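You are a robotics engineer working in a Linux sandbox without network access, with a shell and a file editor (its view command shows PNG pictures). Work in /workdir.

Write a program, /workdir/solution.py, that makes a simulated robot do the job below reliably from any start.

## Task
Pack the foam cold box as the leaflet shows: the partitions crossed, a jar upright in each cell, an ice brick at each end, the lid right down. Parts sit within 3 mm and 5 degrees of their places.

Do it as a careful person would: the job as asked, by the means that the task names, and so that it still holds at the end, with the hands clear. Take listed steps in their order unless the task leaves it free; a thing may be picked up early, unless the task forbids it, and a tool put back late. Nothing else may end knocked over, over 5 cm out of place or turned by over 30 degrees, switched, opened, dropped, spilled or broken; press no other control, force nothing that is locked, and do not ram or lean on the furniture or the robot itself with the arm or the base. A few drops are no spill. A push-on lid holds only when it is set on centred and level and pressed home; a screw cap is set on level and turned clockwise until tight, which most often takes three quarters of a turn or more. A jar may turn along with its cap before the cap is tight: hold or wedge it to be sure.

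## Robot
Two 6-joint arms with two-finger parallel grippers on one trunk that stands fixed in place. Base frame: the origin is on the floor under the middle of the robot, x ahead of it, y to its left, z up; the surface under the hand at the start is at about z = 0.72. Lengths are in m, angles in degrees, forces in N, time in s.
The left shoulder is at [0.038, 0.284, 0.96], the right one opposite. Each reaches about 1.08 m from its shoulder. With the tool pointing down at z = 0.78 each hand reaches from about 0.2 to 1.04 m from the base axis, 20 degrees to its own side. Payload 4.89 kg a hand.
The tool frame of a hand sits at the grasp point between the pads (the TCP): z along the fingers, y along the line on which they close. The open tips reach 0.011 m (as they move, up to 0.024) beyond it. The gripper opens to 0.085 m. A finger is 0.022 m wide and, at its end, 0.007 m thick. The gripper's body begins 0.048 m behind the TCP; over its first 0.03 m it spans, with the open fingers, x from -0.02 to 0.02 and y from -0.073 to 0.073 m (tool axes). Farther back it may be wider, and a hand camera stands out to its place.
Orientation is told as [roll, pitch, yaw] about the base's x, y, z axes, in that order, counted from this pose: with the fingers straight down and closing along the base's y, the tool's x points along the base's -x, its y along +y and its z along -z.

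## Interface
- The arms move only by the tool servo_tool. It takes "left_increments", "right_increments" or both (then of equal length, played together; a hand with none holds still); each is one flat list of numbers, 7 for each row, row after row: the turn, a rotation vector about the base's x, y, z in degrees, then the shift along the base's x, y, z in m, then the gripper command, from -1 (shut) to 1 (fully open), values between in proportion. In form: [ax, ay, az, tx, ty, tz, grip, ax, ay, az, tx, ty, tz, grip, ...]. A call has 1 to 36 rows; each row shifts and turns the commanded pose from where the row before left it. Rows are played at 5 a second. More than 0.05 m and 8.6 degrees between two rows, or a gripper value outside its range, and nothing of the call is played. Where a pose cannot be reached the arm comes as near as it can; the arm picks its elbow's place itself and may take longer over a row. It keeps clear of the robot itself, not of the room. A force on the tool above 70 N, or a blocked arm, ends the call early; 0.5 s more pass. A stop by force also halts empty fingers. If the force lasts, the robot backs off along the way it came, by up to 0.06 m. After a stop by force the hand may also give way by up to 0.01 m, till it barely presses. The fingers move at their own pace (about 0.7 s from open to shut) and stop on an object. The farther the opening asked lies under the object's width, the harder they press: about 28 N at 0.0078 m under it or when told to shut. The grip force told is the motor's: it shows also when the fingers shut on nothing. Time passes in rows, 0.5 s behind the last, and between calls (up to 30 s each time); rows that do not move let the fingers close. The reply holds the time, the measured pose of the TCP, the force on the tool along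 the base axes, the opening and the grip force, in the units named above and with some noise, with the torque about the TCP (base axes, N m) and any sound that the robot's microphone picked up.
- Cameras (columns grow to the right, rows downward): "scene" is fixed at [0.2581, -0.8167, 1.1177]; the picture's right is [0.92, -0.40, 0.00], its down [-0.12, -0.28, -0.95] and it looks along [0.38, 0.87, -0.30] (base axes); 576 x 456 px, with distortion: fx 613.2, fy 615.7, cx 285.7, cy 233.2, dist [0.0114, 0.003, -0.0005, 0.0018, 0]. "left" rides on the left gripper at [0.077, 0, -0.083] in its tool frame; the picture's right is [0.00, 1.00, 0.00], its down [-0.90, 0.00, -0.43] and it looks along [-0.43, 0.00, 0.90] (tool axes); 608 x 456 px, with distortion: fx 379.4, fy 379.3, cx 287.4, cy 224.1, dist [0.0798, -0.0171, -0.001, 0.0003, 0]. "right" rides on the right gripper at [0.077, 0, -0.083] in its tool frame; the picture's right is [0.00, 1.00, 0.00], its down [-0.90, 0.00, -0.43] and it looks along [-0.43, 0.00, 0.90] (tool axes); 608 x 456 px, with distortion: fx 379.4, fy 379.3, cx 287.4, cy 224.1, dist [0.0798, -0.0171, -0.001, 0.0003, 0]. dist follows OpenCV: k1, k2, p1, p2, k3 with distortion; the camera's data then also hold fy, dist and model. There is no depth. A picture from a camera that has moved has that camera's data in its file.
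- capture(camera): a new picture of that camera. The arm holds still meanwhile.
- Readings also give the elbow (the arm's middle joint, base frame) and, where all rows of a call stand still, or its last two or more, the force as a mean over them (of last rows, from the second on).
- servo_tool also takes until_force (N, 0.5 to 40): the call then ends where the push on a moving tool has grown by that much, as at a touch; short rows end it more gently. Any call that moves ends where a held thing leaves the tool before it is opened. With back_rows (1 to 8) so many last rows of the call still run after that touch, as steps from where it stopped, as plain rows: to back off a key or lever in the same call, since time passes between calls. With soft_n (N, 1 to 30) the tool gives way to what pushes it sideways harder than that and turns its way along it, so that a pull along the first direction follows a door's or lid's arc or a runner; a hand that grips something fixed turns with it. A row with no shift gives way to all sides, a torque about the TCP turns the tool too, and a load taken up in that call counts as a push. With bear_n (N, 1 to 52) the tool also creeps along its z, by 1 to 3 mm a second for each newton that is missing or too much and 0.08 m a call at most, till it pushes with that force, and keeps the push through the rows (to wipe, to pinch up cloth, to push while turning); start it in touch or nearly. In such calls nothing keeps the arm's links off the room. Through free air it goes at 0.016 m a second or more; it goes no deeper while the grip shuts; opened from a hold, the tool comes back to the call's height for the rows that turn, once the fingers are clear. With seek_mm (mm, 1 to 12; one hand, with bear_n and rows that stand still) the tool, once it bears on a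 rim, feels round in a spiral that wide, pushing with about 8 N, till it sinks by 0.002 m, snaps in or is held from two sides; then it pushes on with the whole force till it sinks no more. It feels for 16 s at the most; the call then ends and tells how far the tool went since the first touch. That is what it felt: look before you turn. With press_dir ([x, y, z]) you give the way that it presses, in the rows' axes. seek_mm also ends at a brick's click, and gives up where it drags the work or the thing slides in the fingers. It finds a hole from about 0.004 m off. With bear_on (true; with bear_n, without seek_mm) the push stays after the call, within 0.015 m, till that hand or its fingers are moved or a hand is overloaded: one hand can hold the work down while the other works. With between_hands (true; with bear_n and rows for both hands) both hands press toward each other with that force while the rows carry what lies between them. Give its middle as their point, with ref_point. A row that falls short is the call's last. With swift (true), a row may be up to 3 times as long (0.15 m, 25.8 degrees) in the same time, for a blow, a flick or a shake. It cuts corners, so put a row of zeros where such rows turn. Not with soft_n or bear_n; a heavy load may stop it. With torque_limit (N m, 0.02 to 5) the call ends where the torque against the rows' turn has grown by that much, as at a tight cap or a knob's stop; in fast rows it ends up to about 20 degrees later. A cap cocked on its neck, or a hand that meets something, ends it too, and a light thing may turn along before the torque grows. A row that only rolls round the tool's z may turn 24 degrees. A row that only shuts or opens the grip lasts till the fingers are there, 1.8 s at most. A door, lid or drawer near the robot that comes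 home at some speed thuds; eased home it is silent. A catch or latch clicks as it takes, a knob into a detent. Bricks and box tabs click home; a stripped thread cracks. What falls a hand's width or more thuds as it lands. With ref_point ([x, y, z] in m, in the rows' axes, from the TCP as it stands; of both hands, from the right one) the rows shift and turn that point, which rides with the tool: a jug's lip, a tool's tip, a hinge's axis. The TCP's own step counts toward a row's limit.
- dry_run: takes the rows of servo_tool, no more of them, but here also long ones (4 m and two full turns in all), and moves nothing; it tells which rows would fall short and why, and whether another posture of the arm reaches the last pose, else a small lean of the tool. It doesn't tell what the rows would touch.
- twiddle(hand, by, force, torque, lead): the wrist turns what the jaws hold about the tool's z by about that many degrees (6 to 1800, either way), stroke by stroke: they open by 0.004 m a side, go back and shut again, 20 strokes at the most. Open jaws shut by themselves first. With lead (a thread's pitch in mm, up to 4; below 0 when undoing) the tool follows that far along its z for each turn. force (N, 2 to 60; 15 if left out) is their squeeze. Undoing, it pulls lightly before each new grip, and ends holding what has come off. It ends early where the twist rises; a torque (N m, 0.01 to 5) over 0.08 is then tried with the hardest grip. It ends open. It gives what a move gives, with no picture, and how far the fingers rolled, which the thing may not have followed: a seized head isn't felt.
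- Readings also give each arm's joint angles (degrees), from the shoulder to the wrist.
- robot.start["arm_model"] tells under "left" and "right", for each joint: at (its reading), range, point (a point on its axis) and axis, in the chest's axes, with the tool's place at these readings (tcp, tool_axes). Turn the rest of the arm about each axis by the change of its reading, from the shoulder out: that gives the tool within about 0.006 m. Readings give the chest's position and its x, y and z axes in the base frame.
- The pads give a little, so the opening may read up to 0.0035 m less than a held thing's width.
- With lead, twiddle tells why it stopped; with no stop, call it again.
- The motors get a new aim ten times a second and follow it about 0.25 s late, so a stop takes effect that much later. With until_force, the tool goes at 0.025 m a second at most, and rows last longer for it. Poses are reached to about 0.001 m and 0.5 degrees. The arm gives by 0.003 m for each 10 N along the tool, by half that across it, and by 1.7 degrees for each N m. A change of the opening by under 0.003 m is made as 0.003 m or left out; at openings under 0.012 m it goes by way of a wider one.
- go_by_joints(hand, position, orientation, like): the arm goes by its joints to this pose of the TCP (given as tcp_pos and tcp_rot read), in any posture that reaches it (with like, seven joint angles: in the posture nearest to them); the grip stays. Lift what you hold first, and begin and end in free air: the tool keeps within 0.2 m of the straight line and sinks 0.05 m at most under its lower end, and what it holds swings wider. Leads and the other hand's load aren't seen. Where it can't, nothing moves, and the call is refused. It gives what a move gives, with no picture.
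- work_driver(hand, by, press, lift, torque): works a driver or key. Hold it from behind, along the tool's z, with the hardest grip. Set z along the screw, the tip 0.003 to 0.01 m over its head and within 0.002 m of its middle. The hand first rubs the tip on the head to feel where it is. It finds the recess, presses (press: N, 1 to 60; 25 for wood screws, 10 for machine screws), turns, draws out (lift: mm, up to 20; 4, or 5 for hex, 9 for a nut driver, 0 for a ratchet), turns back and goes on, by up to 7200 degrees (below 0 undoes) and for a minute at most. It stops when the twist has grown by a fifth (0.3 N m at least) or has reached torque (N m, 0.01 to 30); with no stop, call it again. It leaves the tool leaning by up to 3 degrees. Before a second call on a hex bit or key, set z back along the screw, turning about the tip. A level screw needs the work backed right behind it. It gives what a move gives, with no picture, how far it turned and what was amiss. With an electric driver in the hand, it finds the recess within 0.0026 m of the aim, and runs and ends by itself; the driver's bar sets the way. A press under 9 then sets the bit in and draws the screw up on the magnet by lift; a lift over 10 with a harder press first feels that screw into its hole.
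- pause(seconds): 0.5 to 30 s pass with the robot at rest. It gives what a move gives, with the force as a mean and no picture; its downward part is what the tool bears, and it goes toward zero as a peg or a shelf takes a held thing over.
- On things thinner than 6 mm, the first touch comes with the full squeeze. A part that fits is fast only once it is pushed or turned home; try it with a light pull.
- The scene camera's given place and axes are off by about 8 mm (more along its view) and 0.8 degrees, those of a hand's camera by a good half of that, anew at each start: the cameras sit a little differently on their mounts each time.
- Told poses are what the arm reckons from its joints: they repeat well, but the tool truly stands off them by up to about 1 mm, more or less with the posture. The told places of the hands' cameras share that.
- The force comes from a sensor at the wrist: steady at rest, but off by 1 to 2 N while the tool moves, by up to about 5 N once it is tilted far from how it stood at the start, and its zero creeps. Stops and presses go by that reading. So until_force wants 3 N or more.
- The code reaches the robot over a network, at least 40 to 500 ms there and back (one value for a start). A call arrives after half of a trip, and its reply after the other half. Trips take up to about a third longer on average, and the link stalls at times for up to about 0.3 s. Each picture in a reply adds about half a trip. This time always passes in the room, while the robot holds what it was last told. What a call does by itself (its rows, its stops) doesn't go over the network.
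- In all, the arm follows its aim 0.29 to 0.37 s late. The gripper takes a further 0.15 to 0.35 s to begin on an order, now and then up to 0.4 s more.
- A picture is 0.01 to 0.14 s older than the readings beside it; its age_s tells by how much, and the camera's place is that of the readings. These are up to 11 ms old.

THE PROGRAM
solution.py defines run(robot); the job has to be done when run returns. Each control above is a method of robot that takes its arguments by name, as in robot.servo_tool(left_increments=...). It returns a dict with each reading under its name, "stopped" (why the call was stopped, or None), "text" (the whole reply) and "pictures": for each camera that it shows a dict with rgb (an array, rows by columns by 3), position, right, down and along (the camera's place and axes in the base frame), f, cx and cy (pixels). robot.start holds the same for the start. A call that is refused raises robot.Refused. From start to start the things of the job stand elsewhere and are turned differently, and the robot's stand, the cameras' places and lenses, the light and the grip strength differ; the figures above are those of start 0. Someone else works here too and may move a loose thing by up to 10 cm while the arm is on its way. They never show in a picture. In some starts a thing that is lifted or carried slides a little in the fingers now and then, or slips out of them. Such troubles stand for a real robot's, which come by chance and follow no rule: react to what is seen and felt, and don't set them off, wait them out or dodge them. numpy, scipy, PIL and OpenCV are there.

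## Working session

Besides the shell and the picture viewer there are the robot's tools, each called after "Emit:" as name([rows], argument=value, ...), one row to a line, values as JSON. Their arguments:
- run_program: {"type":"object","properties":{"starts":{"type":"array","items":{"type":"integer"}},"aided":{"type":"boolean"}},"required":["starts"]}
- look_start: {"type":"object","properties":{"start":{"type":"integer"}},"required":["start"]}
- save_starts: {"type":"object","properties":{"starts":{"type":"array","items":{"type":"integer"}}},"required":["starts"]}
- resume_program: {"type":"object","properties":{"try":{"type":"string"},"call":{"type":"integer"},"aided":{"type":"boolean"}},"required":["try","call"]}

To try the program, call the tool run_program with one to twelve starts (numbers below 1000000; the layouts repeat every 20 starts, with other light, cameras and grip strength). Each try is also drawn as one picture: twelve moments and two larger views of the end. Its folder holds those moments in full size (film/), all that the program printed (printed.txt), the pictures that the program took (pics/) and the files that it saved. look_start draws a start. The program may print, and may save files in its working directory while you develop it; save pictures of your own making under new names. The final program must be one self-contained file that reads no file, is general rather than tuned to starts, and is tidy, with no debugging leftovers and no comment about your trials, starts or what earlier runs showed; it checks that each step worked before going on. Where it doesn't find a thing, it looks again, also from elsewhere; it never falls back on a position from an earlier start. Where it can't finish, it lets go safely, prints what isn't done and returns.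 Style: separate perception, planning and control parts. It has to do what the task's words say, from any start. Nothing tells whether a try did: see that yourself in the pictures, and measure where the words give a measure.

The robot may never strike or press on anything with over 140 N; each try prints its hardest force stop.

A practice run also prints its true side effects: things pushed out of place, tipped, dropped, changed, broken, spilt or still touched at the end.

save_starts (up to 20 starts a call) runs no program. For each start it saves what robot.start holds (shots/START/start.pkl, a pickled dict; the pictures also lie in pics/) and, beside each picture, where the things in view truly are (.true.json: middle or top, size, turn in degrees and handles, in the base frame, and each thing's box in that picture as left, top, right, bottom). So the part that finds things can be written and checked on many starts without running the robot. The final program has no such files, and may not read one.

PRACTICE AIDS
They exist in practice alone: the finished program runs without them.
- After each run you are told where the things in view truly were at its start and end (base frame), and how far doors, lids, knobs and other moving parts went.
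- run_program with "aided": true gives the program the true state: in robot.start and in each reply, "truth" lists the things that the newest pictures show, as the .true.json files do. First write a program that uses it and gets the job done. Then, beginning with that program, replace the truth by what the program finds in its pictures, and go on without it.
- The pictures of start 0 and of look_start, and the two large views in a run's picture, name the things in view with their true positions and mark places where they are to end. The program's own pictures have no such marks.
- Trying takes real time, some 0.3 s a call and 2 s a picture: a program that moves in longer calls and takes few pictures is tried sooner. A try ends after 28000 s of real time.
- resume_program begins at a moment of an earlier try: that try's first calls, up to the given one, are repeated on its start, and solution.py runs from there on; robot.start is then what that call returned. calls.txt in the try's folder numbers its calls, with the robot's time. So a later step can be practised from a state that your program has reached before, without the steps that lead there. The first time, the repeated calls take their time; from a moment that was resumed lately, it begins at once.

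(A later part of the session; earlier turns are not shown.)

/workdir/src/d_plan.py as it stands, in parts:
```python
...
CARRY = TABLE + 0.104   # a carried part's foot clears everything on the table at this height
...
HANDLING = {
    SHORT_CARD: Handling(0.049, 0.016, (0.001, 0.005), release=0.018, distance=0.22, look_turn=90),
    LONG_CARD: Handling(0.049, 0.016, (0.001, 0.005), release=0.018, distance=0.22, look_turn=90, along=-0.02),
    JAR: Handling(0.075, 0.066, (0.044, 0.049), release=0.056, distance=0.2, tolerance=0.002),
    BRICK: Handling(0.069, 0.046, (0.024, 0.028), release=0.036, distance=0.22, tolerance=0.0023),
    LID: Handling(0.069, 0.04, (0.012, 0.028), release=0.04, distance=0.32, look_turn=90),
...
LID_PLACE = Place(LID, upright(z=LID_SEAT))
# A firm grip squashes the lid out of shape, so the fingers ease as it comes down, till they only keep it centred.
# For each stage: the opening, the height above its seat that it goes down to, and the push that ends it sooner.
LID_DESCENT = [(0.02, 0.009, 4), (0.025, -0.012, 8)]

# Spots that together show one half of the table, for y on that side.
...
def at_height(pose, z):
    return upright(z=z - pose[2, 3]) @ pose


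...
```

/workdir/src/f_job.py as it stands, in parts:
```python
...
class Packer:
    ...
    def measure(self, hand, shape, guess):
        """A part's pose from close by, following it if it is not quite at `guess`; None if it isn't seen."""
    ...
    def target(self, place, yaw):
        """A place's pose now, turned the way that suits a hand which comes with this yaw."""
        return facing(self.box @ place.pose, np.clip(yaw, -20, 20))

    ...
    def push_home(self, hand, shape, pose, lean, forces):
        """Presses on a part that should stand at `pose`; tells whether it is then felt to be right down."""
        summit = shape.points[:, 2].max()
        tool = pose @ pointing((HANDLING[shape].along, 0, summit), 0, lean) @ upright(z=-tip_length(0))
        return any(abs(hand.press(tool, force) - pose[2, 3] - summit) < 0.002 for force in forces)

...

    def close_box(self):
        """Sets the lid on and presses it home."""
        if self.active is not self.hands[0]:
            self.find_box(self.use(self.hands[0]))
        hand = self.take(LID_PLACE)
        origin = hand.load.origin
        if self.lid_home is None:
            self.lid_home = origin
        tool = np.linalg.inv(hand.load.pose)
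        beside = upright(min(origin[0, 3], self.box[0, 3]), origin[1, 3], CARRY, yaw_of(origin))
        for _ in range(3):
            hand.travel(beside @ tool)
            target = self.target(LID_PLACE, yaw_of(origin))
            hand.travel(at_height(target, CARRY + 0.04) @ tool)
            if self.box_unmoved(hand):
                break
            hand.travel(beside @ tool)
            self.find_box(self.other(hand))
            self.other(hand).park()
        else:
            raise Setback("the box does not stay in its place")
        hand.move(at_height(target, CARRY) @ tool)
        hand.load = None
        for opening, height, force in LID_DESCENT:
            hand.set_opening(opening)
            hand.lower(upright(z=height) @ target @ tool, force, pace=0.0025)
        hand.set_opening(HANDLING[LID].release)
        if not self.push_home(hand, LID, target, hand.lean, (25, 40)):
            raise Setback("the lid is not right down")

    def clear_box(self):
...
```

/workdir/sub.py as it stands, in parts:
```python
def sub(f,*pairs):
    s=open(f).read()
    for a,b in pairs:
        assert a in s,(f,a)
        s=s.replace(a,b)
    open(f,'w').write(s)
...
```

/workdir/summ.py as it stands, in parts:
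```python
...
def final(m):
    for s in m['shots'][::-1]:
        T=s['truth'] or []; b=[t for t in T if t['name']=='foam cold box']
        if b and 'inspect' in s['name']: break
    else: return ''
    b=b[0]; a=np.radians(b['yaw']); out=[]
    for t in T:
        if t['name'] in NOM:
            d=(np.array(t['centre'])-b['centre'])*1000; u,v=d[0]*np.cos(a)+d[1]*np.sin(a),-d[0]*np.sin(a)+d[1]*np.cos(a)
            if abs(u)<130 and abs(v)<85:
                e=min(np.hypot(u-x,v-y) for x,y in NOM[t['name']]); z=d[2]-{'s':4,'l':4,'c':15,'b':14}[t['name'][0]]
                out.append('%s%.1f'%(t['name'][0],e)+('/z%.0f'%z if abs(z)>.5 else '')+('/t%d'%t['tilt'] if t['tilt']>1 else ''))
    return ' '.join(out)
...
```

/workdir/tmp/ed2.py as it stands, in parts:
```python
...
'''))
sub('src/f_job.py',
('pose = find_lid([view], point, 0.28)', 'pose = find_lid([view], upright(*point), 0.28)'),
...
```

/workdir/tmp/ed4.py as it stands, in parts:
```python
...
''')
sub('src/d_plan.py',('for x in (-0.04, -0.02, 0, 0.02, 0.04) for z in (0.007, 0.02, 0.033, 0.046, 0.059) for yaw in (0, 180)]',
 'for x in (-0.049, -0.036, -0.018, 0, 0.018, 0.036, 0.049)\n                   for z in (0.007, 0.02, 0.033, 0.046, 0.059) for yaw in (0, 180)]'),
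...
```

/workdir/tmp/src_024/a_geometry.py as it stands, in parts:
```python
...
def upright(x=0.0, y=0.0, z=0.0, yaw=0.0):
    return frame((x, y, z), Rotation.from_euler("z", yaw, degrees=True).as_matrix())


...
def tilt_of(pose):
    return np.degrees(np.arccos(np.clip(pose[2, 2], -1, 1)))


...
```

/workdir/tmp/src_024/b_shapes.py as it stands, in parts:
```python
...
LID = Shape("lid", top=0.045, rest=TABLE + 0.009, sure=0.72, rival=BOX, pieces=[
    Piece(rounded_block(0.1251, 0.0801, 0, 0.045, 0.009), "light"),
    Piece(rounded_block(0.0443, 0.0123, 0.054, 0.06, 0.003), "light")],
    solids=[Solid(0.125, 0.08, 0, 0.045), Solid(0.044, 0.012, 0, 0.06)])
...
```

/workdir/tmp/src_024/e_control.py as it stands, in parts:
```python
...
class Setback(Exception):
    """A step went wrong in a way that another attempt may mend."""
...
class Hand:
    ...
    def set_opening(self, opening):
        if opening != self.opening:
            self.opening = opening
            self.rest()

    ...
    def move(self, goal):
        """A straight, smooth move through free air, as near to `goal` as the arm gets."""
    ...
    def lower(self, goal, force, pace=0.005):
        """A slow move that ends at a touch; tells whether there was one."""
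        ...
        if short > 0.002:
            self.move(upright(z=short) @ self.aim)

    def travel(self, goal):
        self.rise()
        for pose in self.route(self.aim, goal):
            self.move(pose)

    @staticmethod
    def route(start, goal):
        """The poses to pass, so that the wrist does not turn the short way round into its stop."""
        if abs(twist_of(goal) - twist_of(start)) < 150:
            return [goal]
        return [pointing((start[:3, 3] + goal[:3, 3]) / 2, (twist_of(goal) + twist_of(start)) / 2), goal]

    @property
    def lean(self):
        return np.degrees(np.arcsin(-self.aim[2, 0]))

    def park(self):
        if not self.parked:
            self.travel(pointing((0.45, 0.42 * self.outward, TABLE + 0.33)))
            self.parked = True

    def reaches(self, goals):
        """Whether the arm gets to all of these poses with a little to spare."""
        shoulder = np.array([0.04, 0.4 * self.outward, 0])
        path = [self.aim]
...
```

```bash
cd /workdir && ls runs/031_start48 && cat runs/031_start48/out.txt | head -60; cat runs/031_start48/printed.txt | tail; cat showlog.py; cat t36.py
```

```text
calls.txt
film
film.png
out.txt
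pics
printed.txt
solution.py
    ick[  1 -90] ick[-1 91] jar[-29 -35] jar[-31  34] jar[ 32 -35] jar[31 35] box [0.722, -0.045, 0.755]
(0, 0): [0]14.8/35.2 z42 (0 0 42 t1) [0]14.8/35.6 z25 (0 0 24 t0) [52]51.6/0.1 z25 (-2 0 3 t2) [52]51.6/0.1 z5 (-2 0 3 t2) [28]28.0/1.4 z5 (-1 0 3 t2)
    try [25]25.6/1.4 z15 (-1 0 10 t1)
    lifted [25]25.6/0.8 z60 (-1 0 56 t1)
    firm [0]16.0/36.8 z61 (-4 0 60 t3)
    ick[  0 -90] ick[-3 91] jar[-30 -35] jar[-32  35] jar[ 31 -34] jar[29 36] box [0.727, -0.045, 0.755]
(0, 0): [0]14.8/37.6 z42 (1 -1 41 t2) [0]14.8/37.6 z25 (0 -1 25 t1) [52]52.8/0.1 z25 (5 0 4 t3) [52]52.8/0.0 z5 (5 0 4 t3) [28]28.0/1.1 z5 (1 0 3 t2)
    try [25]25.2/1.1 z14 (0 0 12 t0)
    lifted [25]25.2/1.1 z60 (0 0 57 t0)
    ick[  0 -91] ick[-3 91] jar[-30 -36] jar[-32  34] jar[ 30 -35] jar[29 35] box [0.727, -0.044, 0.755]
(1, 0): [0]14.8/36.5 z42 (1 0 39 t1) [0]14.8/36.5 z27 (1 -1 24 t0) [52]51.6/0.0 z27 (-1 -1 3 t2) [52]51.6/0.0 z4 (-1 -1 3 t2) [28]28.0/1.4 z4 (0 -1 2 t1)
    try [25]25.2/0.9 z14 (0 0 10 t1)
    lifted [25]25.2/0.5 z60 (0 0 56 t1)
    ick[  0 -90] ick[-3 91] jar[-30 -35] jar[-32  35] jar[ 31 -35] jar[29 35] box [0.728, -0.044, 0.755]
(-1, 0): [0]14.8/37.6 z42 (0 -1 38 t1) [0]14.8/38.0 z28 (0 -1 24 t0) [52]52.8/0.1 z28 (-5 -1 4 t3) [52]52.8/0.0 z4 (-5 -1 4 t3) [28]28.0/1.8 z4 (-1 0 2 t2)
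    try [25]25.2/0.8 z15 (-1 0 13 t1)
    lifted [25]25.2/0.9 z60 (-1 -1 58 t1)
    firm [0]26.0/37.7 z60 (-2 0 60 t2)
    ick[ -1 -90] ick[-4 91] jar[-31 -35] jar[-33  35] jar[ 30 -35] jar[28 35] box [0.73, -0.044, 0.755]
(0, 1): [0]26.0/37.4 z41 (0 2 42 t2) [0]26.0/38.4 z8 (1 1 8 t2) [52]52.0/0.0 z8 (0 0 2 t1) [52]52.0/0.0 z3 (0 0 2 t1) [28]28.0/0.1 z3 (0 0 2 t1)
    try [25]25.2/1.2 z15 (0 2 14 t1)
    lifted [25]25.2/0.7 z60 (0 1 58 t2)
    ick[ -1 -90] ick[-4 91] jar[-31 -35] jar[-33  35] jar[ 30 -35] jar[28 35] box [0.73, -0.044, 0.755]
(0, -1): [0]14.8/37.8 z42 (0 -1 40 t2) [0]14.8/37.6 z27 (1 -1 25 t1) [52]52.8/0.0 z27 (0 -1 3 t0) [52]52.8/0.1 z4 (0 -1 3 t0) [28]27.6/0.0 z4 (0 -1 3 t0)
    try [25]24.8/1.2 z16 (0 0 14 t0)
    lifted [25]24.8/1.2 z59 (0 0 57 t0)
    ick[ -1 -90] ick[-3 91] jar[-31 -35] jar[-33  35] jar[ 30 -35] jar[28 35] box [0.73, -0.044, 0.755]
(1, 1): [0]14.8/37.7 z41 (1 2 39 t1) [0]14.8/38.1 z27 (1 1 24 t1) [52]52.8/0.1 z27 (5 1 4 t3) [52]52.8/0.1 z4 (5 1 4 t3) [28]28.0/0.8 z4 (1 1 3 t2)
    try [25]25.2/0.4 z14 (3 2 13 t1)
    lifted [25]25.2/0.8 z60 (3 2 58 t1)
    ick[  0 -90] ick[-3 91] jar[-30 -35] jar[-32  35] jar[ 31 -35] jar[29 35] box [0.729, -0.044, 0.755]
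(-1, -1): [0]14.8/37.8 z42 (-1 -1 40 t1) [0]14.8/38.4 z26 (0 -1 24 t0) [52]52.8/0.1 z26 (-5 -1 4 t3) [52]52.8/0.1 z5 (-5 -1 4 t3) [28]28.0/0.7 z5 (-2 0 3 t2)
    try [25]25.2/1.0 z15 (-2 -1 13 t1)
    lifted [25]25.2/0.8 z59 (-2 0 57 t1)
    ick[  0 -90] ick[-3 91] jar[-30 -35] jar[-32  35] jar[ 30 -35] jar[29 36] box [0.73, -0.044, 0.755]
(0, 0): [0]14.8/37.1 z42 (0 0 39 t1) [0]14.8/36.5 z27 (0 0 25 t1) [52]51.6/0.1 z27 (5 1 4 t3) [52]51.6/0.0 z4 (5 1 4 t3) [28]28.0/1.0 z5 (1 1 2 t2)
    try [25]25.6/2.0 z14 (1 1 11 t1)
    lifted [25]25.2/1.0 z60 (1 1 57 t1)
    ick[  0 -90] ick[-3 91] jar[-30 -35] jar[-32  35] jar[ 31 -35] jar[29 36] box [0.729, -0.044, 0.755]
(1, 0): [0]14.8/36.7 z42 (0 0 39 t1) [0]14.8/37.3 z28 (1 0 25 t1) [52]51.6/0.0 z28 (-4 0 4 t3) [52]51.6/0.0 z5 (-2 0 3 t2) [28]28.0/1.1 z4 (-1 0 2 t2)
    try [25]25.6/1.0 z16 (0 0 13 t1)
    lifted [25]25.2/0.3 z60 (0 -1 57 t1)
    ick[  0 -90] ick[-3 91] jar[-30 -35] jar[-32  35] jar[ 30 -35] jar[29 36] box [0.73, -0.044, 0.755]
(-1, 0): [0]14.8/38.0 z42 (1 1 39 t1) [0]14.8/37.2 z28 (1 1 25 t1) [52]52.8/0.1 z28 (4 1 4 t3) [52]52.8/0.1 z4 (2 0 3 t2) [28]28.0/1.5 z4 (0 0 2 t2)
    try [25]25.6/1.9 z14 (1 0 11 t1)
    lifted [25]25.2/0.4 z60 (1 0 57 t1)
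    ick[  0 -91] ick[-3 90] jar[-30 -36] jar[-32  34] jar[ 31 -35] jar[29 35] box [0.728, -0.043, 0.755]
(0, 0): [0]14.8/37.8 z41 (0 0 38 t1) [0]14.8/37.5 z28 (0 0 24 t0) [52]52.8/0.0 z28 (5 0 4 t3) [52]52.8/0.1 z4 (5 0 4 t3) [28]28.0/0.8 z4 (1 0 2 t2)
    try [25]25.6/2.0 z15 (0 0 12 t1)
    lifted [25]25.2/0.6 z61 (0 0 58 t1)
    ick[ -1 -91] ick[-4 91] jar[-30 -36] jar[-33  34] jar[ 30 -35] jar[28 35] box [0.728, -0.043, 0.755]import pickle,sys,re,numpy as np
def show(run,a=0,b=9999,pat='',calls=True):
    m=pickle.load(open(run+'/meta.pkl','rb')); prev={}; ev=m.get('ev',[])
    def out(s):
        if re.search(pat,s): print(s)
    for i,l in enumerate(m['log']+[None]):
        if a<=i<b:
            for c,k,t in ev:
                if c==i: out('   [%d] %s'%(k,t))
        if l is None: break
        o=l['o']; s=l['side']
        cur={(t['name'][:9],tuple(t['centre']),t.get('yaw'),t.get('tilt')) for t in o.get('truth',[]) if t['name'].split()[-1] in('box','partition','jar','brick','lid')}
        ch=[c for c in cur if c not in prev]
        for c in cur: prev[c]=1
        if a<=i<b and calls:
            out(' '.join(str(x) for x in (i,s[0],l['tag'][-34:],o[s+'_tcp_pos'],'Fz',o[s+'_ft_force'][2],'w',o[s+'_gripper_width'],o[s+'_gripper_force'],(o['stopped'] or '')[28:58],ch if i else '')))
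if __name__=='__main__': show(sys.argv[1],int(sys.argv[2]),int(sys.argv[3]),*sys.argv[4:5])
import pickle,glob,sys,numpy as np
for r in sorted(sum((glob.glob('runs/%s*'%a) for a in sys.argv[1:]),[])):
    try: m=pickle.load(open(r+'/meta.pkl','rb'))
    except Exception: continue
    L=m['log']
    def T(i,name):
        for j in range(i,-1,-1):
            for t in L[j]['o'].get('truth') or []:
                if t['name']==name: return t
    for i,l in enumerate(L):
        if l['tag'].startswith(('close_box/set_opening','close_box/lower')) and L[i-1]['tag'].startswith('close_box/move'):
            box=T(i-1,'foam cold box'); 
            if not box: continue
            y=np.radians(box['yaw']); R=np.array([[np.cos(y),np.sin(y),0],[-np.sin(y),np.cos(y),0],[0,0,1]])
            f=lambda t:'%s y%d t%d'%(' '.join('%d'%x for x in (R@(np.array(t['centre'])-box['centre'])*1000).round(0)-(0,0,57)),(t['yaw']-box['yaw']+90)%180-90,t['tilt'])
            print(r[5:],i,'n',L[i-1]['n']); j=i-1; line=''
            while j<len(L) and L[j]['tag'].startswith('close_box') and ('press' not in L[j]['tag'] or 'press' not in L[j-1]['tag']):
                o=L[j]['o']; s=L[j]['side']
                line+=' [%.0f]%.1f/%.1f z%.0f%s (%s)'%(L[j]['w']*1000,o[s+'_gripper_width']*1000,o[s+'_gripper_force'],(o[s+'_tcp_pos'][2]-.851)*1000,'!' if 'left the' in (o['stopped'] or '') else '#' if o['stopped'] else '',f(T(j,'foam lid'))); j+=1
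            print('  ',line,[t[6:] for c,k,t in m['ev'] if t.startswith('press') and i<c<i+30])
```

```bash
cd /workdir && cp -r src tmp/src_025 && cat > tmp/ed1.py <<'EOF'
from sub import sub
sub('src/d_plan.py',
('''# A firm grip squashes the lid out of shape, so the fingers ease as it comes down, till they only keep it centred.
# For each stage: the opening, the height above its seat that it goes down to, and the push that ends it sooner.
LID_DESCENT = [(0.02, 0.009, 4), (0.025, -0.012, 8)]
''',''))
sub('src/f_job.py',
('''        hand.move(at_height(target, CARRY) @ tool)
        hand.load = None
        for opening, height, force in LID_DESCENT:
            hand.set_opening(opening)
            hand.lower(upright(z=height) @ target @ tool, force, pace=0.0025)
        hand.set_opening(HANDLING[LID].release)
        if not self.push_home(hand, LID, target, hand.lean, (25, 40)):
            raise Setback("the lid is not right down")
''','''        hand.move(at_height(target, CARRY) @ tool)
        self.seat_lid(hand, target @ tool)
        if not self.push_home(hand, LID, target, hand.lean, (25, 40)):
            raise Setback("the lid is not right down")
        seen = self.measure(hand, LID, target)
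        if seen is not None and (tilt_of(seen) > 3 or abs(seen[2, 3] - target[2, 3]) > 0.005):
            raise Setback("the lid sits askew")
'''),
('''    def close_box(self):
''','''    @staticmethod
    def seat_lid(hand, tool):
        """The grip squashes the lid, so it is let spring back just above its seat and then centred by loose fingers."""
        hand.lower(upright(z=0.009) @ tool, 4, pace=0.0025)
        hand.load = None
        hand.set_opening(0.052)
        hand.lower(upright(z=0.004) @ tool, 5)
        hand.set_opening(0.028)
        hand.set_opening(HANDLING[LID].release)

    def close_box(self):
'''))
EOF
PYTHONPATH=. python3 tmp/ed1.py && sed -i "s/'inspect' in s\['name'\]/'look_into_box' in s['name']/" summ.py && ./build.sh dev && python3 summ.py 025 && python3 showlog.py runs/025_start87 0 9999 'PRINT|pickup|fallen' | tail -50
```

```text
1897 solution.py
025_start45 s1.0 l0.0/t2 c1.3 c1.4 c1.3 c1.5 b1.6 b1.1 | reseats 1 clings 0 ['25 0.843']
025_start46 s1.4 l1.0 c1.2 c1.8 c1.4 | reseats 0 clings 0 []
025_start56 s0.0 l1.0 c1.4 c1.6 c0.3 c1.5 b0.2 b0.2 | reseats 12 clings 0 ['8 0.7848', '25 0.8466', '40 0.8462', '25 0.8427']
025_start57 s0.0 l1.0 c1.4 c1.2 c0.8 c1.7 b1.1 b1.1 | reseats 2 clings 0 ['8 0.7847', '25 0.8426']
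025_start58 s1.0 l1.0 c1.4 c1.6 c0.8 c0.9 b1.0 b1.0 | reseats 18 clings 0 ['25 0.8475', '40 0.8477', '25 0.8473', '40 0.8474', '25 0.8434']
025_start59 s1.4 l1.0 c0.8 c2.0 c1.2 c0.8 b0.9 b0.9 | reseats 4 clings 0 ['25 0.843']
025_start60 s0.0 l0.0 c2.1 c0.9 c1.4 c1.6 b0.9 b1.4 | reseats 17 clings 0 ['25 0.8467', '40 0.8475', '25 0.8467', '40 0.8466', '25 0.847', '40 0.8471', '25 0.8425']
025_start61 s1.0 l0.0 c1.3 c0.7 c0.5 c0.7 b0.5 b1.9 | reseats 2 clings 0 ['25 0.8462', '40 0.8409']
025_start62 s1.0 l1.0 c2.3 c1.8 c1.2 c0.3 b1.8 b1.1 | reseats 2 clings 0 ['25 0.8425']
025_start63 s1.4 l1.0 c1.2 c1.7 c1.0 c2.4 b0.5 b0.6 | reseats 7 clings 0 ['25 0.8467', '40 0.8464', '25 0.8424']
025_start64 s0.0 l1.0 c1.8 c0.8 c1.0 c0.8 b0.8 b0.2 | reseats 9 clings 0 ['25 0.8464', '40 0.8464', '25 0.846', '40 0.8463', '25 0.8422']
025_start87 s1.0 l0.0 c1.3 c1.0 c0.5 c0.2 | reseats 0 clings 0 []
   [58] PRINT Setback-dropper ice brick insert/move/play/servo_tool 3 20
   [58] PRINT Setback: the ice brick slipped out of the fingers.
   [63] PRINT Setback: the fingers met something on the way to the ice brick.
   [67] pickup right lean 0 twist -0 slant 0 0.026 0.044 [0.    0.    0.008]
   [67] PRINT Setback: the fingers met something on the way to the fallen ice brick.
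   [70] fallen empty_out/fit_fallen ice brick m932 s0.63 [ 0.812 -0.197  0.788] tilt 128 ('err', array([-29.,  22.,  29.]), 0)
   [73] PRINT Setback: the fingers met something on the way to the ice brick.
   [77] pickup right lean 0 twist -2 slant 0 0.026 0.044 [-0.049  0.     0.008]
   [77] PRINT Setback: the fingers met something on the way to the fallen ice brick.
   [80] fallen empty_out/fit_fallen ice brick m941 s0.64 [ 0.801 -0.204  0.789] tilt 123 ('err', array([-41.,  15.,  30.]), 0)
   [82] pickup right lean 0 twist -2 slant 0 0.026 0.044 [0.049 0.    0.008]
   [82] PRINT Setback: the fingers met something on the way to the fallen ice brick.
   [85] fallen empty_out/fit_fallen ice brick m752 s0.71 [ 0.796 -0.203  0.797] tilt 120 ('err', array([-46.,  16.,  38.]), 0)
   [87] pickup right lean 0 twist -1 slant 0 0.026 0.044 [-0.049  0.     0.047]
   [87] PRINT Setback: the fingers met something on the way to the fallen ice brick.
   [90] fallen empty_out/fit_fallen ice brick m789 s0.72 [ 0.798 -0.199  0.793] tilt 100 ('err', array([-44.,  20.,  34.]), 0)
   [92] pickup right lean 0 twist -1 slant 0 0.026 0.044 [0.049 0.    0.047]
   [92] PRINT Setback: the fingers met something on the way to the fallen ice brick.
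   [95] fallen empty_out/fit_fallen ice brick m742 s0.71 [ 0.798 -0.203  0.797] tilt 122 ('err', array([-44.,  16.,  38.]), 0)
   [98] pickup right lean 0 twist -0 slant 0 0.026 0.044 [0.049 0.    0.008]
   [98] PRINT Setback: the fingers met something on the way to the fallen ice brick.
   [101] fallen empty_out/fit_fallen ice brick m919 s0.66 [ 0.81  -0.206  0.786] tilt 130 ('err', array([-32.,  13.,  27.]), 0)
   [104] pickup right lean 0 twist -0 slant 0 0.026 0.044 [-0.036  0.     0.008]
   [104] PRINT Setback: the fingers met something on the way to the fallen ice brick.
   [104] PRINT Not in place: ice brick, ice brick, lid.
```

Emit:
run_program(starts=[65,66,67,68,69,71,72,73,74,75,76,77], aided=true)

```text
start 65: the program ran to its end; ended at 556 s after 281 calls; force stops 0; side effects: none; picture: runs/032_start65/film.png
truly, at the start (base frame, m): foam cold box middle [0.74, 0.01, 0.755], turned -122.0 degrees; short partition middle [0.639, 0.331, 0.754], turned -87.0 degrees; long partition middle [0.691, 0.334, 0.754], turned -87.0 degrees; crab roe jar middle [0.697, -0.214, 0.76], turned -87.0 degrees; crab roe jar middle [0.701, -0.298, 0.76], turned -87.0 degrees; crab roe jar middle [0.616, -0.218, 0.76], turned -87.0 degrees; crab roe jar middle [0.62, -0.302, 0.76], turned -87.0 degrees; blue ice brick middle [0.807, -0.211, 0.759], turned -87.0 degrees; blue ice brick middle [0.811, -0.291, 0.759], turned -87.0 degrees; foam lid middle [0.8, 0.375, 0.759], turned -95.0 degrees; new waybill label middle [0.695, -0.565, 0.795], turned -90.0 degrees; red tape gun middle [0.754, -0.436, 0.749], turned 2.0 degrees; label feeder middle [0.721, -0.565, 0.757], turned -90.0 degrees; partition rack middle [0.759, 0.337, 0.732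], turned -87.0 degrees; jar tray middle [0.724, -0.255, 0.727], turned -87.0 degrees
truly, at the end (base frame, m): foam cold box middle [0.74, 0.011, 0.755], turned -122.0 degrees; foam lid middle [0.74, 0.011, 0.812], turned -122.0 degrees; new waybill label middle [0.695, -0.565, 0.795], turned -90.0 degrees; label feeder middle [0.721, -0.565, 0.757], turned -90.0 degrees; red tape gun middle [0.754, -0.436, 0.749], turned 2.0 degrees
Setback: the short partition slipped out of the fingers.
Done: the box is packed and the lid is right down.

start 66: the program ran to its end; ended at 652 s after 276 calls; force stops 0; side effects: none; picture: runs/032_start66/film.png
truly, at the start (base frame, m): foam cold box middle [0.7, 0.101, 0.755], turned -90.0 degrees; short partition middle [0.552, 0.43, 0.754], turned -88.0 degrees; long partition middle [0.604, 0.431, 0.754], turned -88.0 degrees; crab roe jar middle [0.696, -0.115, 0.76], turned -89.0 degrees; crab roe jar middle [0.698, -0.199, 0.76], turned -89.0 degrees; crab roe jar middle [0.614, -0.117, 0.76], turned -89.0 degrees; crab roe jar middle [0.616, -0.201, 0.76], turned -89.0 degrees; blue ice brick middle [0.806, -0.114, 0.759], turned -89.0 degrees; blue ice brick middle [0.808, -0.194, 0.759], turned -89.0 degrees; foam lid middle [0.73, 0.435, 0.759], turned -88.0 degrees; new waybill label middle [0.645, -0.465, 0.795], turned -90.0 degrees; partition rack middle [0.672, 0.434, 0.732], turned -88.0 degrees; red tape gun middle [0.703, -0.336, 0.749], turned 2.0 degrees; label feeder middle [0.671, -0.465, 0.757], turned -90.0 degrees; jar tray middle [0.722, -0.156, 0.727], turned -89.0 degrees
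truly, at the end (base frame, m): foam cold box middle [0.701, 0.102, 0.755], turned -90.0 degrees; foam lid middle [0.701, 0.102, 0.812], turned -90.0 degrees; new waybill label middle [0.645, -0.465, 0.795], turned -90.0 degrees; label feeder middle [0.671, -0.465, 0.757], turned -90.0 degrees; partition rack middle [0.672, 0.434, 0.732], turned -88.0 degrees; red tape gun middle [0.703, -0.336, 0.749], turned 2.0 degrees
Done: the box is packed and the lid is right down.

start 67: the program ran to its end; ended at 499 s after 267 calls; force stops 0; side effects: none; picture: runs/032_start67/film.png
truly, at the start (base frame, m): foam cold box middle [0.72, 0.003, 0.755], turned -81.0 degrees; short partition middle [0.622, 0.342, 0.754], turned -92.0 degrees; long partition middle [0.674, 0.34, 0.754], turned -92.0 degrees; crab roe jar middle [0.731, -0.215, 0.76], turned -90.0 degrees; crab roe jar middle [0.731, -0.299, 0.76], turned -90.0 degrees; crab roe jar middle [0.649, -0.215, 0.76], turned -90.0 degrees; crab roe jar middle [0.649, -0.299, 0.76], turned -90.0 degrees; blue ice brick middle [0.841, -0.218, 0.759], turned -90.0 degrees; blue ice brick middle [0.841, -0.298, 0.759], turned -90.0 degrees; foam lid middle [0.8, 0.335, 0.759], turned -92.0 degrees; jar tray middle [0.756, -0.258, 0.727], turned -90.0 degrees; red tape gun middle [0.753, -0.436, 0.749], turned 2.0 degrees; new waybill label middle [0.695, -0.565, 0.795], turned -90.0 degrees; label feeder middle [0.721, -0.565, 0.757], turned -90.0 degrees; partition rack middle [0.742, 0.338, 0.732], turned -92.0 degrees
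truly, at the end (base frame, m): foam cold box middle [0.72, 0.003, 0.755], turned -81.0 degrees; foam lid middle [0.72, 0.002, 0.812], turned -81.0 degrees; new waybill label middle [0.695, -0.565, 0.795], turned -90.0 degrees; label feeder middle [0.721, -0.565, 0.757], turned -90.0 degrees; partition rack middle [0.742, 0.338, 0.732], turned -92.0 degrees; red tape gun middle [0.753, -0.436, 0.749], turned 2.0 degrees
Done: the box is packed and the lid is right down.

start 68: the program ran to its end; ended at 586 s after 271 calls; force stops 0; side effects: none; picture: runs/032_start68/film.png
truly, at the start (base frame, m): foam cold box middle [0.723, -0.045, 0.755], turned -89.0 degrees; short partition middle [0.604, 0.292, 0.754], turned -91.0 degrees; long partition middle [0.656, 0.291, 0.754], turned -91.0 degrees; crab roe jar middle [0.662, -0.249, 0.76], turned -94.0 degrees; crab roe jar middle [0.656, -0.333, 0.76], turned -94.0 degrees; crab roe jar middle [0.58, -0.243, 0.76], turned -94.0 degrees; crab roe jar middle [0.575, -0.327, 0.76], turned -94.0 degrees; blue ice brick middle [0.772, -0.258, 0.759], turned -94.0 degrees; blue ice brick middle [0.766, -0.338, 0.759], turned -94.0 degrees; foam lid middle [0.824, 0.327, 0.758], turned 86.0 degrees; partition rack middle [0.724, 0.291, 0.732], turned -91.0 degrees; red tape gun middle [0.703, -0.486, 0.749], turned 2.0 degrees; jar tray middle [0.684, -0.292, 0.727], turned -94.0 degrees; new waybill label middle [0.645, -0.615, 0.795], turned -90.0 degrees; label feeder middle [0.671, -0.615, 0.757], turned -90.0 degrees
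truly, at the end (base frame, m): foam cold box middle [0.724, -0.046, 0.755], turned -89.0 degrees; foam lid middle [0.725, -0.046, 0.812], turned 91.0 degrees; new waybill label middle [0.645, -0.615, 0.795], turned -90.0 degrees; red tape gun middle [0.703, -0.486, 0.749], turned 2.0 degrees; label feeder middle [0.671, -0.615, 0.757], turned -90.0 degrees; jar tray middle [0.684, -0.293, 0.727], turned -94.0 degrees; partition rack middle [0.724, 0.291, 0.732], turned -91.0 degrees
Done: the box is packed and the lid is right down.

start 69: the program ran to its end; ended at 532 s after 279 calls; force stops 0; side effects: none; picture: runs/032_start69/film.png
truly, at the start (base frame, m): foam cold box middle [0.78, 0.05, 0.755], turned -79.0 degrees; short partition middle [0.655, 0.409, 0.754], turned -92.0 degrees; long partition middle [0.707, 0.408, 0.754], turned -92.0 degrees; crab roe jar middle [0.716, -0.16, 0.76], turned -89.0 degrees; crab roe jar middle [0.717, -0.244, 0.76], turned -89.0 degrees; crab roe jar middle [0.634, -0.161, 0.76], turned -89.0 degrees; crab roe jar middle [0.635, -0.245, 0.76], turned -89.0 degrees; blue ice brick middle [0.826, -0.161, 0.759], turned -89.0 degrees; blue ice brick middle [0.827, -0.241, 0.759], turned -89.0 degrees; foam lid middle [0.872, 0.418, 0.759], turned -25.0 degrees; new waybill label middle [0.695, -0.515, 0.795], turned -90.0 degrees; red tape gun middle [0.753, -0.386, 0.749], turned 2.0 degrees; jar tray middle [0.742, -0.202, 0.727], turned -89.0 degrees; label feeder middle [0.721, -0.515, 0.757], turned -90.0 degrees; partition rack middle [0.775, 0.406, 0.732], turned -92.0 degrees
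truly, at the end (base frame, m): foam cold box middle [0.781, 0.049, 0.755], turned -79.0 degrees; foam lid middle [0.781, 0.049, 0.812], turned -79.0 degrees; new waybill label middle [0.695, -0.515, 0.795], turned -90.0 degrees; label feeder middle [0.721, -0.515, 0.757], turned -90.0 degrees; red tape gun middle [0.753, -0.386, 0.749], turned 2.0 degrees
Done: the box is packed and the lid is right down.

start 71: the program ran to its end; ended at 559 s after 278 calls; force stops 0; side effects: none; picture: runs/032_start71/film.png
truly, at the start (base frame, m): foam cold box middle [0.735, -0.044, 0.755], turned -87.0 degrees; short partition middle [0.57, 0.312, 0.754], turned -94.0 degrees; long partition middle [0.622, 0.308, 0.754], turned -94.0 degrees; crab roe jar middle [0.648, -0.247, 0.76], turned -87.0 degrees; crab roe jar middle [0.652, -0.331, 0.76], turned -87.0 degrees; crab roe jar middle [0.566, -0.251, 0.76], turned -87.0 degrees; crab roe jar middle [0.57, -0.335, 0.76], turned -87.0 degrees; blue ice brick middle [0.758, -0.244, 0.759], turned -87.0 degrees; blue ice brick middle [0.762, -0.324, 0.759], turned -87.0 degrees; foam lid middle [0.783, 0.288, 0.759], turned 89.0 degrees; new waybill label middle [0.645, -0.615, 0.795], turned -90.0 degrees; red tape gun middle [0.704, -0.486, 0.749], turned 2.0 degrees; label feeder middle [0.671, -0.615, 0.757], turned -90.0 degrees; jar tray middle [0.675, -0.288, 0.727], turned -87.0 degrees; partition rack middle [0.689, 0.303, 0.732], turned -94.0 degrees
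truly, at the end (base frame, m): foam cold box middle [0.735, -0.044, 0.755], turned -87.0 degrees; foam lid middle [0.735, -0.045, 0.812], turned 93.0 degrees; new waybill label middle [0.645, -0.615, 0.795], turned -90.0 degrees; red tape gun middle [0.704, -0.486, 0.749], turned 2.0 degrees; label feeder middle [0.671, -0.615, 0.757], turned -90.0 degrees; jar tray middle [0.675, -0.288, 0.727], turned -87.0 degrees; partition rack middle [0.688, 0.303, 0.732], turned -94.0 degrees
Done: the box is packed and the lid is right down.

start 72: the program ran to its end; ended at 490 s after 273 calls; force stops 0; side effects: none; picture: runs/032_start72/film.png
truly, at the start (base frame, m): foam cold box middle [0.691, -0.043, 0.755], turned -90.0 degrees; short partition middle [0.615, 0.297, 0.754], turned -88.0 degrees; long partition middle [0.667, 0.299, 0.754], turned -88.0 degrees; crab roe jar middle [0.693, -0.245, 0.76], turned -96.0 degrees; crab roe jar middle [0.685, -0.329, 0.76], turned -96.0 degrees; crab roe jar middle [0.612, -0.237, 0.76], turned -96.0 degrees; crab roe jar middle [0.603, -0.32, 0.76], turned -96.0 degrees; blue ice brick middle [0.803, -0.258, 0.759], turned -96.0 degrees; blue ice brick middle [0.794, -0.338, 0.759], turned -96.0 degrees; foam lid middle [0.793, 0.305, 0.759], turned -88.0 degrees; new waybill label middle [0.645, -0.615, 0.795], turned -90.0 degrees; red tape gun middle [0.704, -0.486, 0.749], turned 2.0 degrees; label feeder middle [0.671, -0.615, 0.757], turned -90.0 degrees; jar tray middle [0.714, -0.289, 0.727], turned -96.0 degrees; partition rack middle [0.735, 0.302, 0.732], turned -88.0 degrees
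truly, at the end (base frame, m): foam cold box middle [0.692, -0.044, 0.755], turned -90.0 degrees; foam lid middle [0.692, -0.044, 0.812], turned -90.0 degrees; new waybill label middle [0.645, -0.615, 0.795], turned -90.0 degrees; red tape gun middle [0.704, -0.486, 0.749], turned 2.0 degrees; label feeder middle [0.671, -0.615, 0.757], turned -90.0 degrees; jar tray middle [0.714, -0.289, 0.727], turned -96.0 degrees; partition rack middle [0.736, 0.302, 0.732], turned -88.0 degrees
Done: the box is packed and the lid is right down.

start 73: the program ran to its end; ended at 511 s after 268 calls; force stops 0; side effects: none; picture: runs/032_start73/film.png
truly, at the start (base frame, m): foam cold box middle [0.706, 0.009, 0.755], turned -83.0 degrees; short partition middle [0.648, 0.349, 0.754], turned -88.0 degrees; long partition middle [0.7, 0.35, 0.754], turned -88.0 degrees; crab roe jar middle [0.74, -0.209, 0.76], turned -84.0 degrees; crab roe jar middle [0.748, -0.292, 0.76], turned -84.0 degrees; crab roe jar middle [0.658, -0.217, 0.76], turned -84.0 degrees; crab roe jar middle [0.666, -0.3, 0.76], turned -84.0 degrees; blue ice brick middle [0.849, -0.2, 0.759], turned -84.0 degrees; blue ice brick middle [0.857, -0.279, 0.759], turned -84.0 degrees; foam lid middle [0.826, 0.355, 0.759], turned -88.0 degrees; new waybill label middle [0.695, -0.565, 0.795], turned -90.0 degrees; red tape gun middle [0.754, -0.436, 0.749], turned 2.0 degrees; jar tray middle [0.769, -0.248, 0.727], turned -84.0 degrees; label feeder middle [0.721, -0.565, 0.757], turned -90.0 degrees; partition rack middle [0.768, 0.353, 0.732], turned -88.0 degrees
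truly, at the end (base frame, m): foam cold box middle [0.708, 0.008, 0.755], turned -83.0 degrees; foam lid middle [0.708, 0.008, 0.812], turned -83.0 degrees; new waybill label middle [0.695, -0.565, 0.795], turned -90.0 degrees; label feeder middle [0.721, -0.565, 0.757], turned -90.0 degrees; red tape gun middle [0.754, -0.436, 0.749], turned 2.0 degrees
Done: the box is packed and the lid is right down.

start 74: the program ran to its end; ended at 607 s after 280 calls; force stops 0; side effects: none; picture: runs/032_start74/film.png
truly, at the start (base frame, m): foam cold box middle [0.662, -0.053, 0.755], turned -90.0 degrees; short partition middle [0.563, 0.3, 0.754], turned -95.0 degrees; long partition middle [0.615, 0.295, 0.754], turned -95.0 degrees; crab roe jar middle [0.682, -0.249, 0.76], turned -93.0 degrees; crab roe jar middle [0.677, -0.333, 0.76], turned -93.0 degrees; crab roe jar middle [0.6, -0.244, 0.76], turned -93.0 degrees; crab roe jar middle [0.595, -0.328, 0.76], turned -93.0 degrees; blue ice brick middle [0.792, -0.257, 0.759], turned -93.0 degrees; blue ice brick middle [0.787, -0.337, 0.759], turned -93.0 degrees; foam lid middle [0.74, 0.283, 0.759], turned -95.0 degrees; new waybill label middle [0.645, -0.615, 0.795], turned -90.0 degrees; label feeder middle [0.671, -0.615, 0.757], turned -90.0 degrees; red tape gun middle [0.703, -0.486, 0.749], turned 2.0 degrees; jar tray middle [0.705, -0.292, 0.727], turned -93.0 degrees; partition rack middle [0.683, 0.289, 0.732], turned -95.0 degrees
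truly, at the end (base frame, m): foam cold box middle [0.663, -0.054, 0.755], turned -90.0 degrees; foam lid middle [0.663, -0.054, 0.812], turned -90.0 degrees; new waybill label middle [0.645, -0.615, 0.795], turned -90.0 degrees; red tape gun middle [0.703, -0.486, 0.749], turned 2.0 degrees; label feeder middle [0.671, -0.615, 0.757], turned -90.0 degrees; partition rack middle [0.682, 0.289, 0.732], turned -95.0 degrees; jar tray middle [0.705, -0.292, 0.727], turned -93.0 degrees
Done: the box is packed and the lid is right down.

start 75: the program ran to its end; ended at 508 s after 269 calls; force stops 0; side effects: none; picture: runs/032_start75/film.png
truly, at the start (base frame, m): foam cold box middle [0.709, -0.042, 0.755], turned -86.0 degrees; short partition middle [0.572, 0.285, 0.754], turned -92.0 degrees; long partition middle [0.624, 0.284, 0.754], turned -92.0 degrees; crab roe jar middle [0.69, -0.254, 0.76], turned -90.0 degrees; crab roe jar middle [0.69, -0.338, 0.76], turned -90.0 degrees; crab roe jar middle [0.608, -0.254, 0.76], turned -90.0 degrees; crab roe jar middle [0.608, -0.338, 0.76], turned -90.0 degrees; blue ice brick middle [0.8, -0.256, 0.759], turned -90.0 degrees; blue ice brick middle [0.8, -0.336, 0.759], turned -90.0 degrees; foam lid middle [0.75, 0.28, 0.759], turned -92.0 degrees; red tape gun middle [0.703, -0.486, 0.749], turned 2.0 degrees; partition rack middle [0.692, 0.282, 0.732], turned -92.0 degrees; new waybill label middle [0.645, -0.615, 0.795], turned -90.0 degrees; jar tray middle [0.715, -0.296, 0.727], turned -90.0 degrees; label feeder middle [0.671, -0.615, 0.757], turned -90.0 degrees
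truly, at the end (base frame, m): foam cold box middle [0.709, -0.043, 0.755], turned -86.0 degrees; foam lid middle [0.709, -0.043, 0.812], turned -86.0 degrees; new waybill label middle [0.645, -0.615, 0.795], turned -90.0 degrees; red tape gun middle [0.703, -0.486, 0.749], turned 2.0 degrees; label feeder middle [0.671, -0.615, 0.757], turned -90.0 degrees; partition rack middle [0.692, 0.282, 0.732], turned -92.0 degrees; jar tray middle [0.715, -0.296, 0.727], turned -90.0 degrees
Done: the box is packed and the lid is right down.

start 76: the program ran to its end; ended at 509 s after 264 calls; force stops 0; side effects: none; picture: runs/032_start76/film.png
truly, at the start (base frame, m): foam cold box middle [0.718, -0.042, 0.755], turned -90.0 degrees; short partition middle [0.567, 0.307, 0.754], turned -98.0 degrees; long partition middle [0.619, 0.3, 0.754], turned -98.0 degrees; crab roe jar middle [0.665, -0.26, 0.76], turned -93.0 degrees; crab roe jar middle [0.66, -0.344, 0.76], turned -93.0 degrees; crab roe jar middle [0.583, -0.256, 0.76], turned -93.0 degrees; crab roe jar middle [0.578, -0.34, 0.76], turned -93.0 degrees; blue ice brick middle [0.774, -0.268, 0.759], turned -93.0 degrees; blue ice brick middle [0.77, -0.348, 0.759], turned -93.0 degrees; foam lid middle [0.741, 0.315, 0.759], turned -89.0 degrees; red tape gun middle [0.704, -0.486, 0.749], turned 2.0 degrees; jar tray middle [0.687, -0.304, 0.727], turned -93.0 degrees; new waybill label middle [0.645, -0.615, 0.795], turned -90.0 degrees; label feeder middle [0.671, -0.615, 0.757], turned -90.0 degrees; partition rack middle [0.686, 0.29, 0.732], turned -98.0 degrees
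truly, at the end (base frame, m): foam cold box middle [0.718, -0.042, 0.755], turned -90.0 degrees; foam lid middle [0.717, -0.042, 0.812], turned -90.0 degrees; new waybill label middle [0.645, -0.615, 0.795], turned -90.0 degrees; red tape gun middle [0.704, -0.486, 0.749], turned 2.0 degrees; label feeder middle [0.671, -0.615, 0.757], turned -90.0 degrees; jar tray middle [0.687, -0.304, 0.727], turned -93.0 degrees; partition rack middle [0.686, 0.29, 0.732], turned -98.0 degrees
Done: the box is packed and the lid is right down.

start 77: the program ran to its end; ended at 1085 s after 505 calls; force stops 0; side effects: none; picture: runs/032_start77/film.png
truly, at the start (base frame, m): foam cold box middle [0.7, -0.04, 0.755], turned -90.0 degrees; short partition middle [0.584, 0.302, 0.754], turned -97.0 degrees; long partition middle [0.636, 0.296, 0.754], turned -97.0 degrees; crab roe jar middle [0.658, -0.246, 0.76], turned -96.0 degrees; crab roe jar middle [0.649, -0.329, 0.76], turned -96.0 degrees; crab roe jar middle [0.577, -0.237, 0.76], turned -96.0 degrees; crab roe jar middle [0.568, -0.321, 0.76], turned -96.0 degrees; blue ice brick middle [0.767, -0.26, 0.759], turned -96.0 degrees; blue ice brick middle [0.759, -0.339, 0.759], turned -96.0 degrees; foam lid middle [0.796, 0.313, 0.759], turned -10.0 degrees; partition rack middle [0.703, 0.287, 0.732], turned -97.0 degrees; new waybill label middle [0.645, -0.615, 0.795], turned -90.0 degrees; red tape gun middle [0.704, -0.486, 0.749], turned 2.0 degrees; jar tray middle [0.679, -0.29, 0.727], turned -96.0 degrees; label feeder middle [0.671, -0.615, 0.757], turned -90.0 degrees
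truly, at the end (base frame, m): foam cold box middle [0.697, -0.011, 0.755], turned -86.0 degrees; foam lid middle [0.697, -0.012, 0.812], turned -86.0 degrees; new waybill label middle [0.645, -0.615, 0.795], turned -90.0 degrees; red tape gun middle [0.704, -0.486, 0.749], turned 2.0 degrees; label feeder middle [0.671, -0.615, 0.757], turned -90.0 degrees; jar tray middle [0.681, -0.289, 0.727], turned -95.0 degrees; partition rack middle [0.703, 0.287, 0.732], turned -97.0 degrees
Setback: the ice brick slipped out of the fingers.
Setback: the ice brick slipped out of the fingers.
Setback: the fingers did not get hold of the ice brick.
Done: the box is packed and the lid is right down.
```

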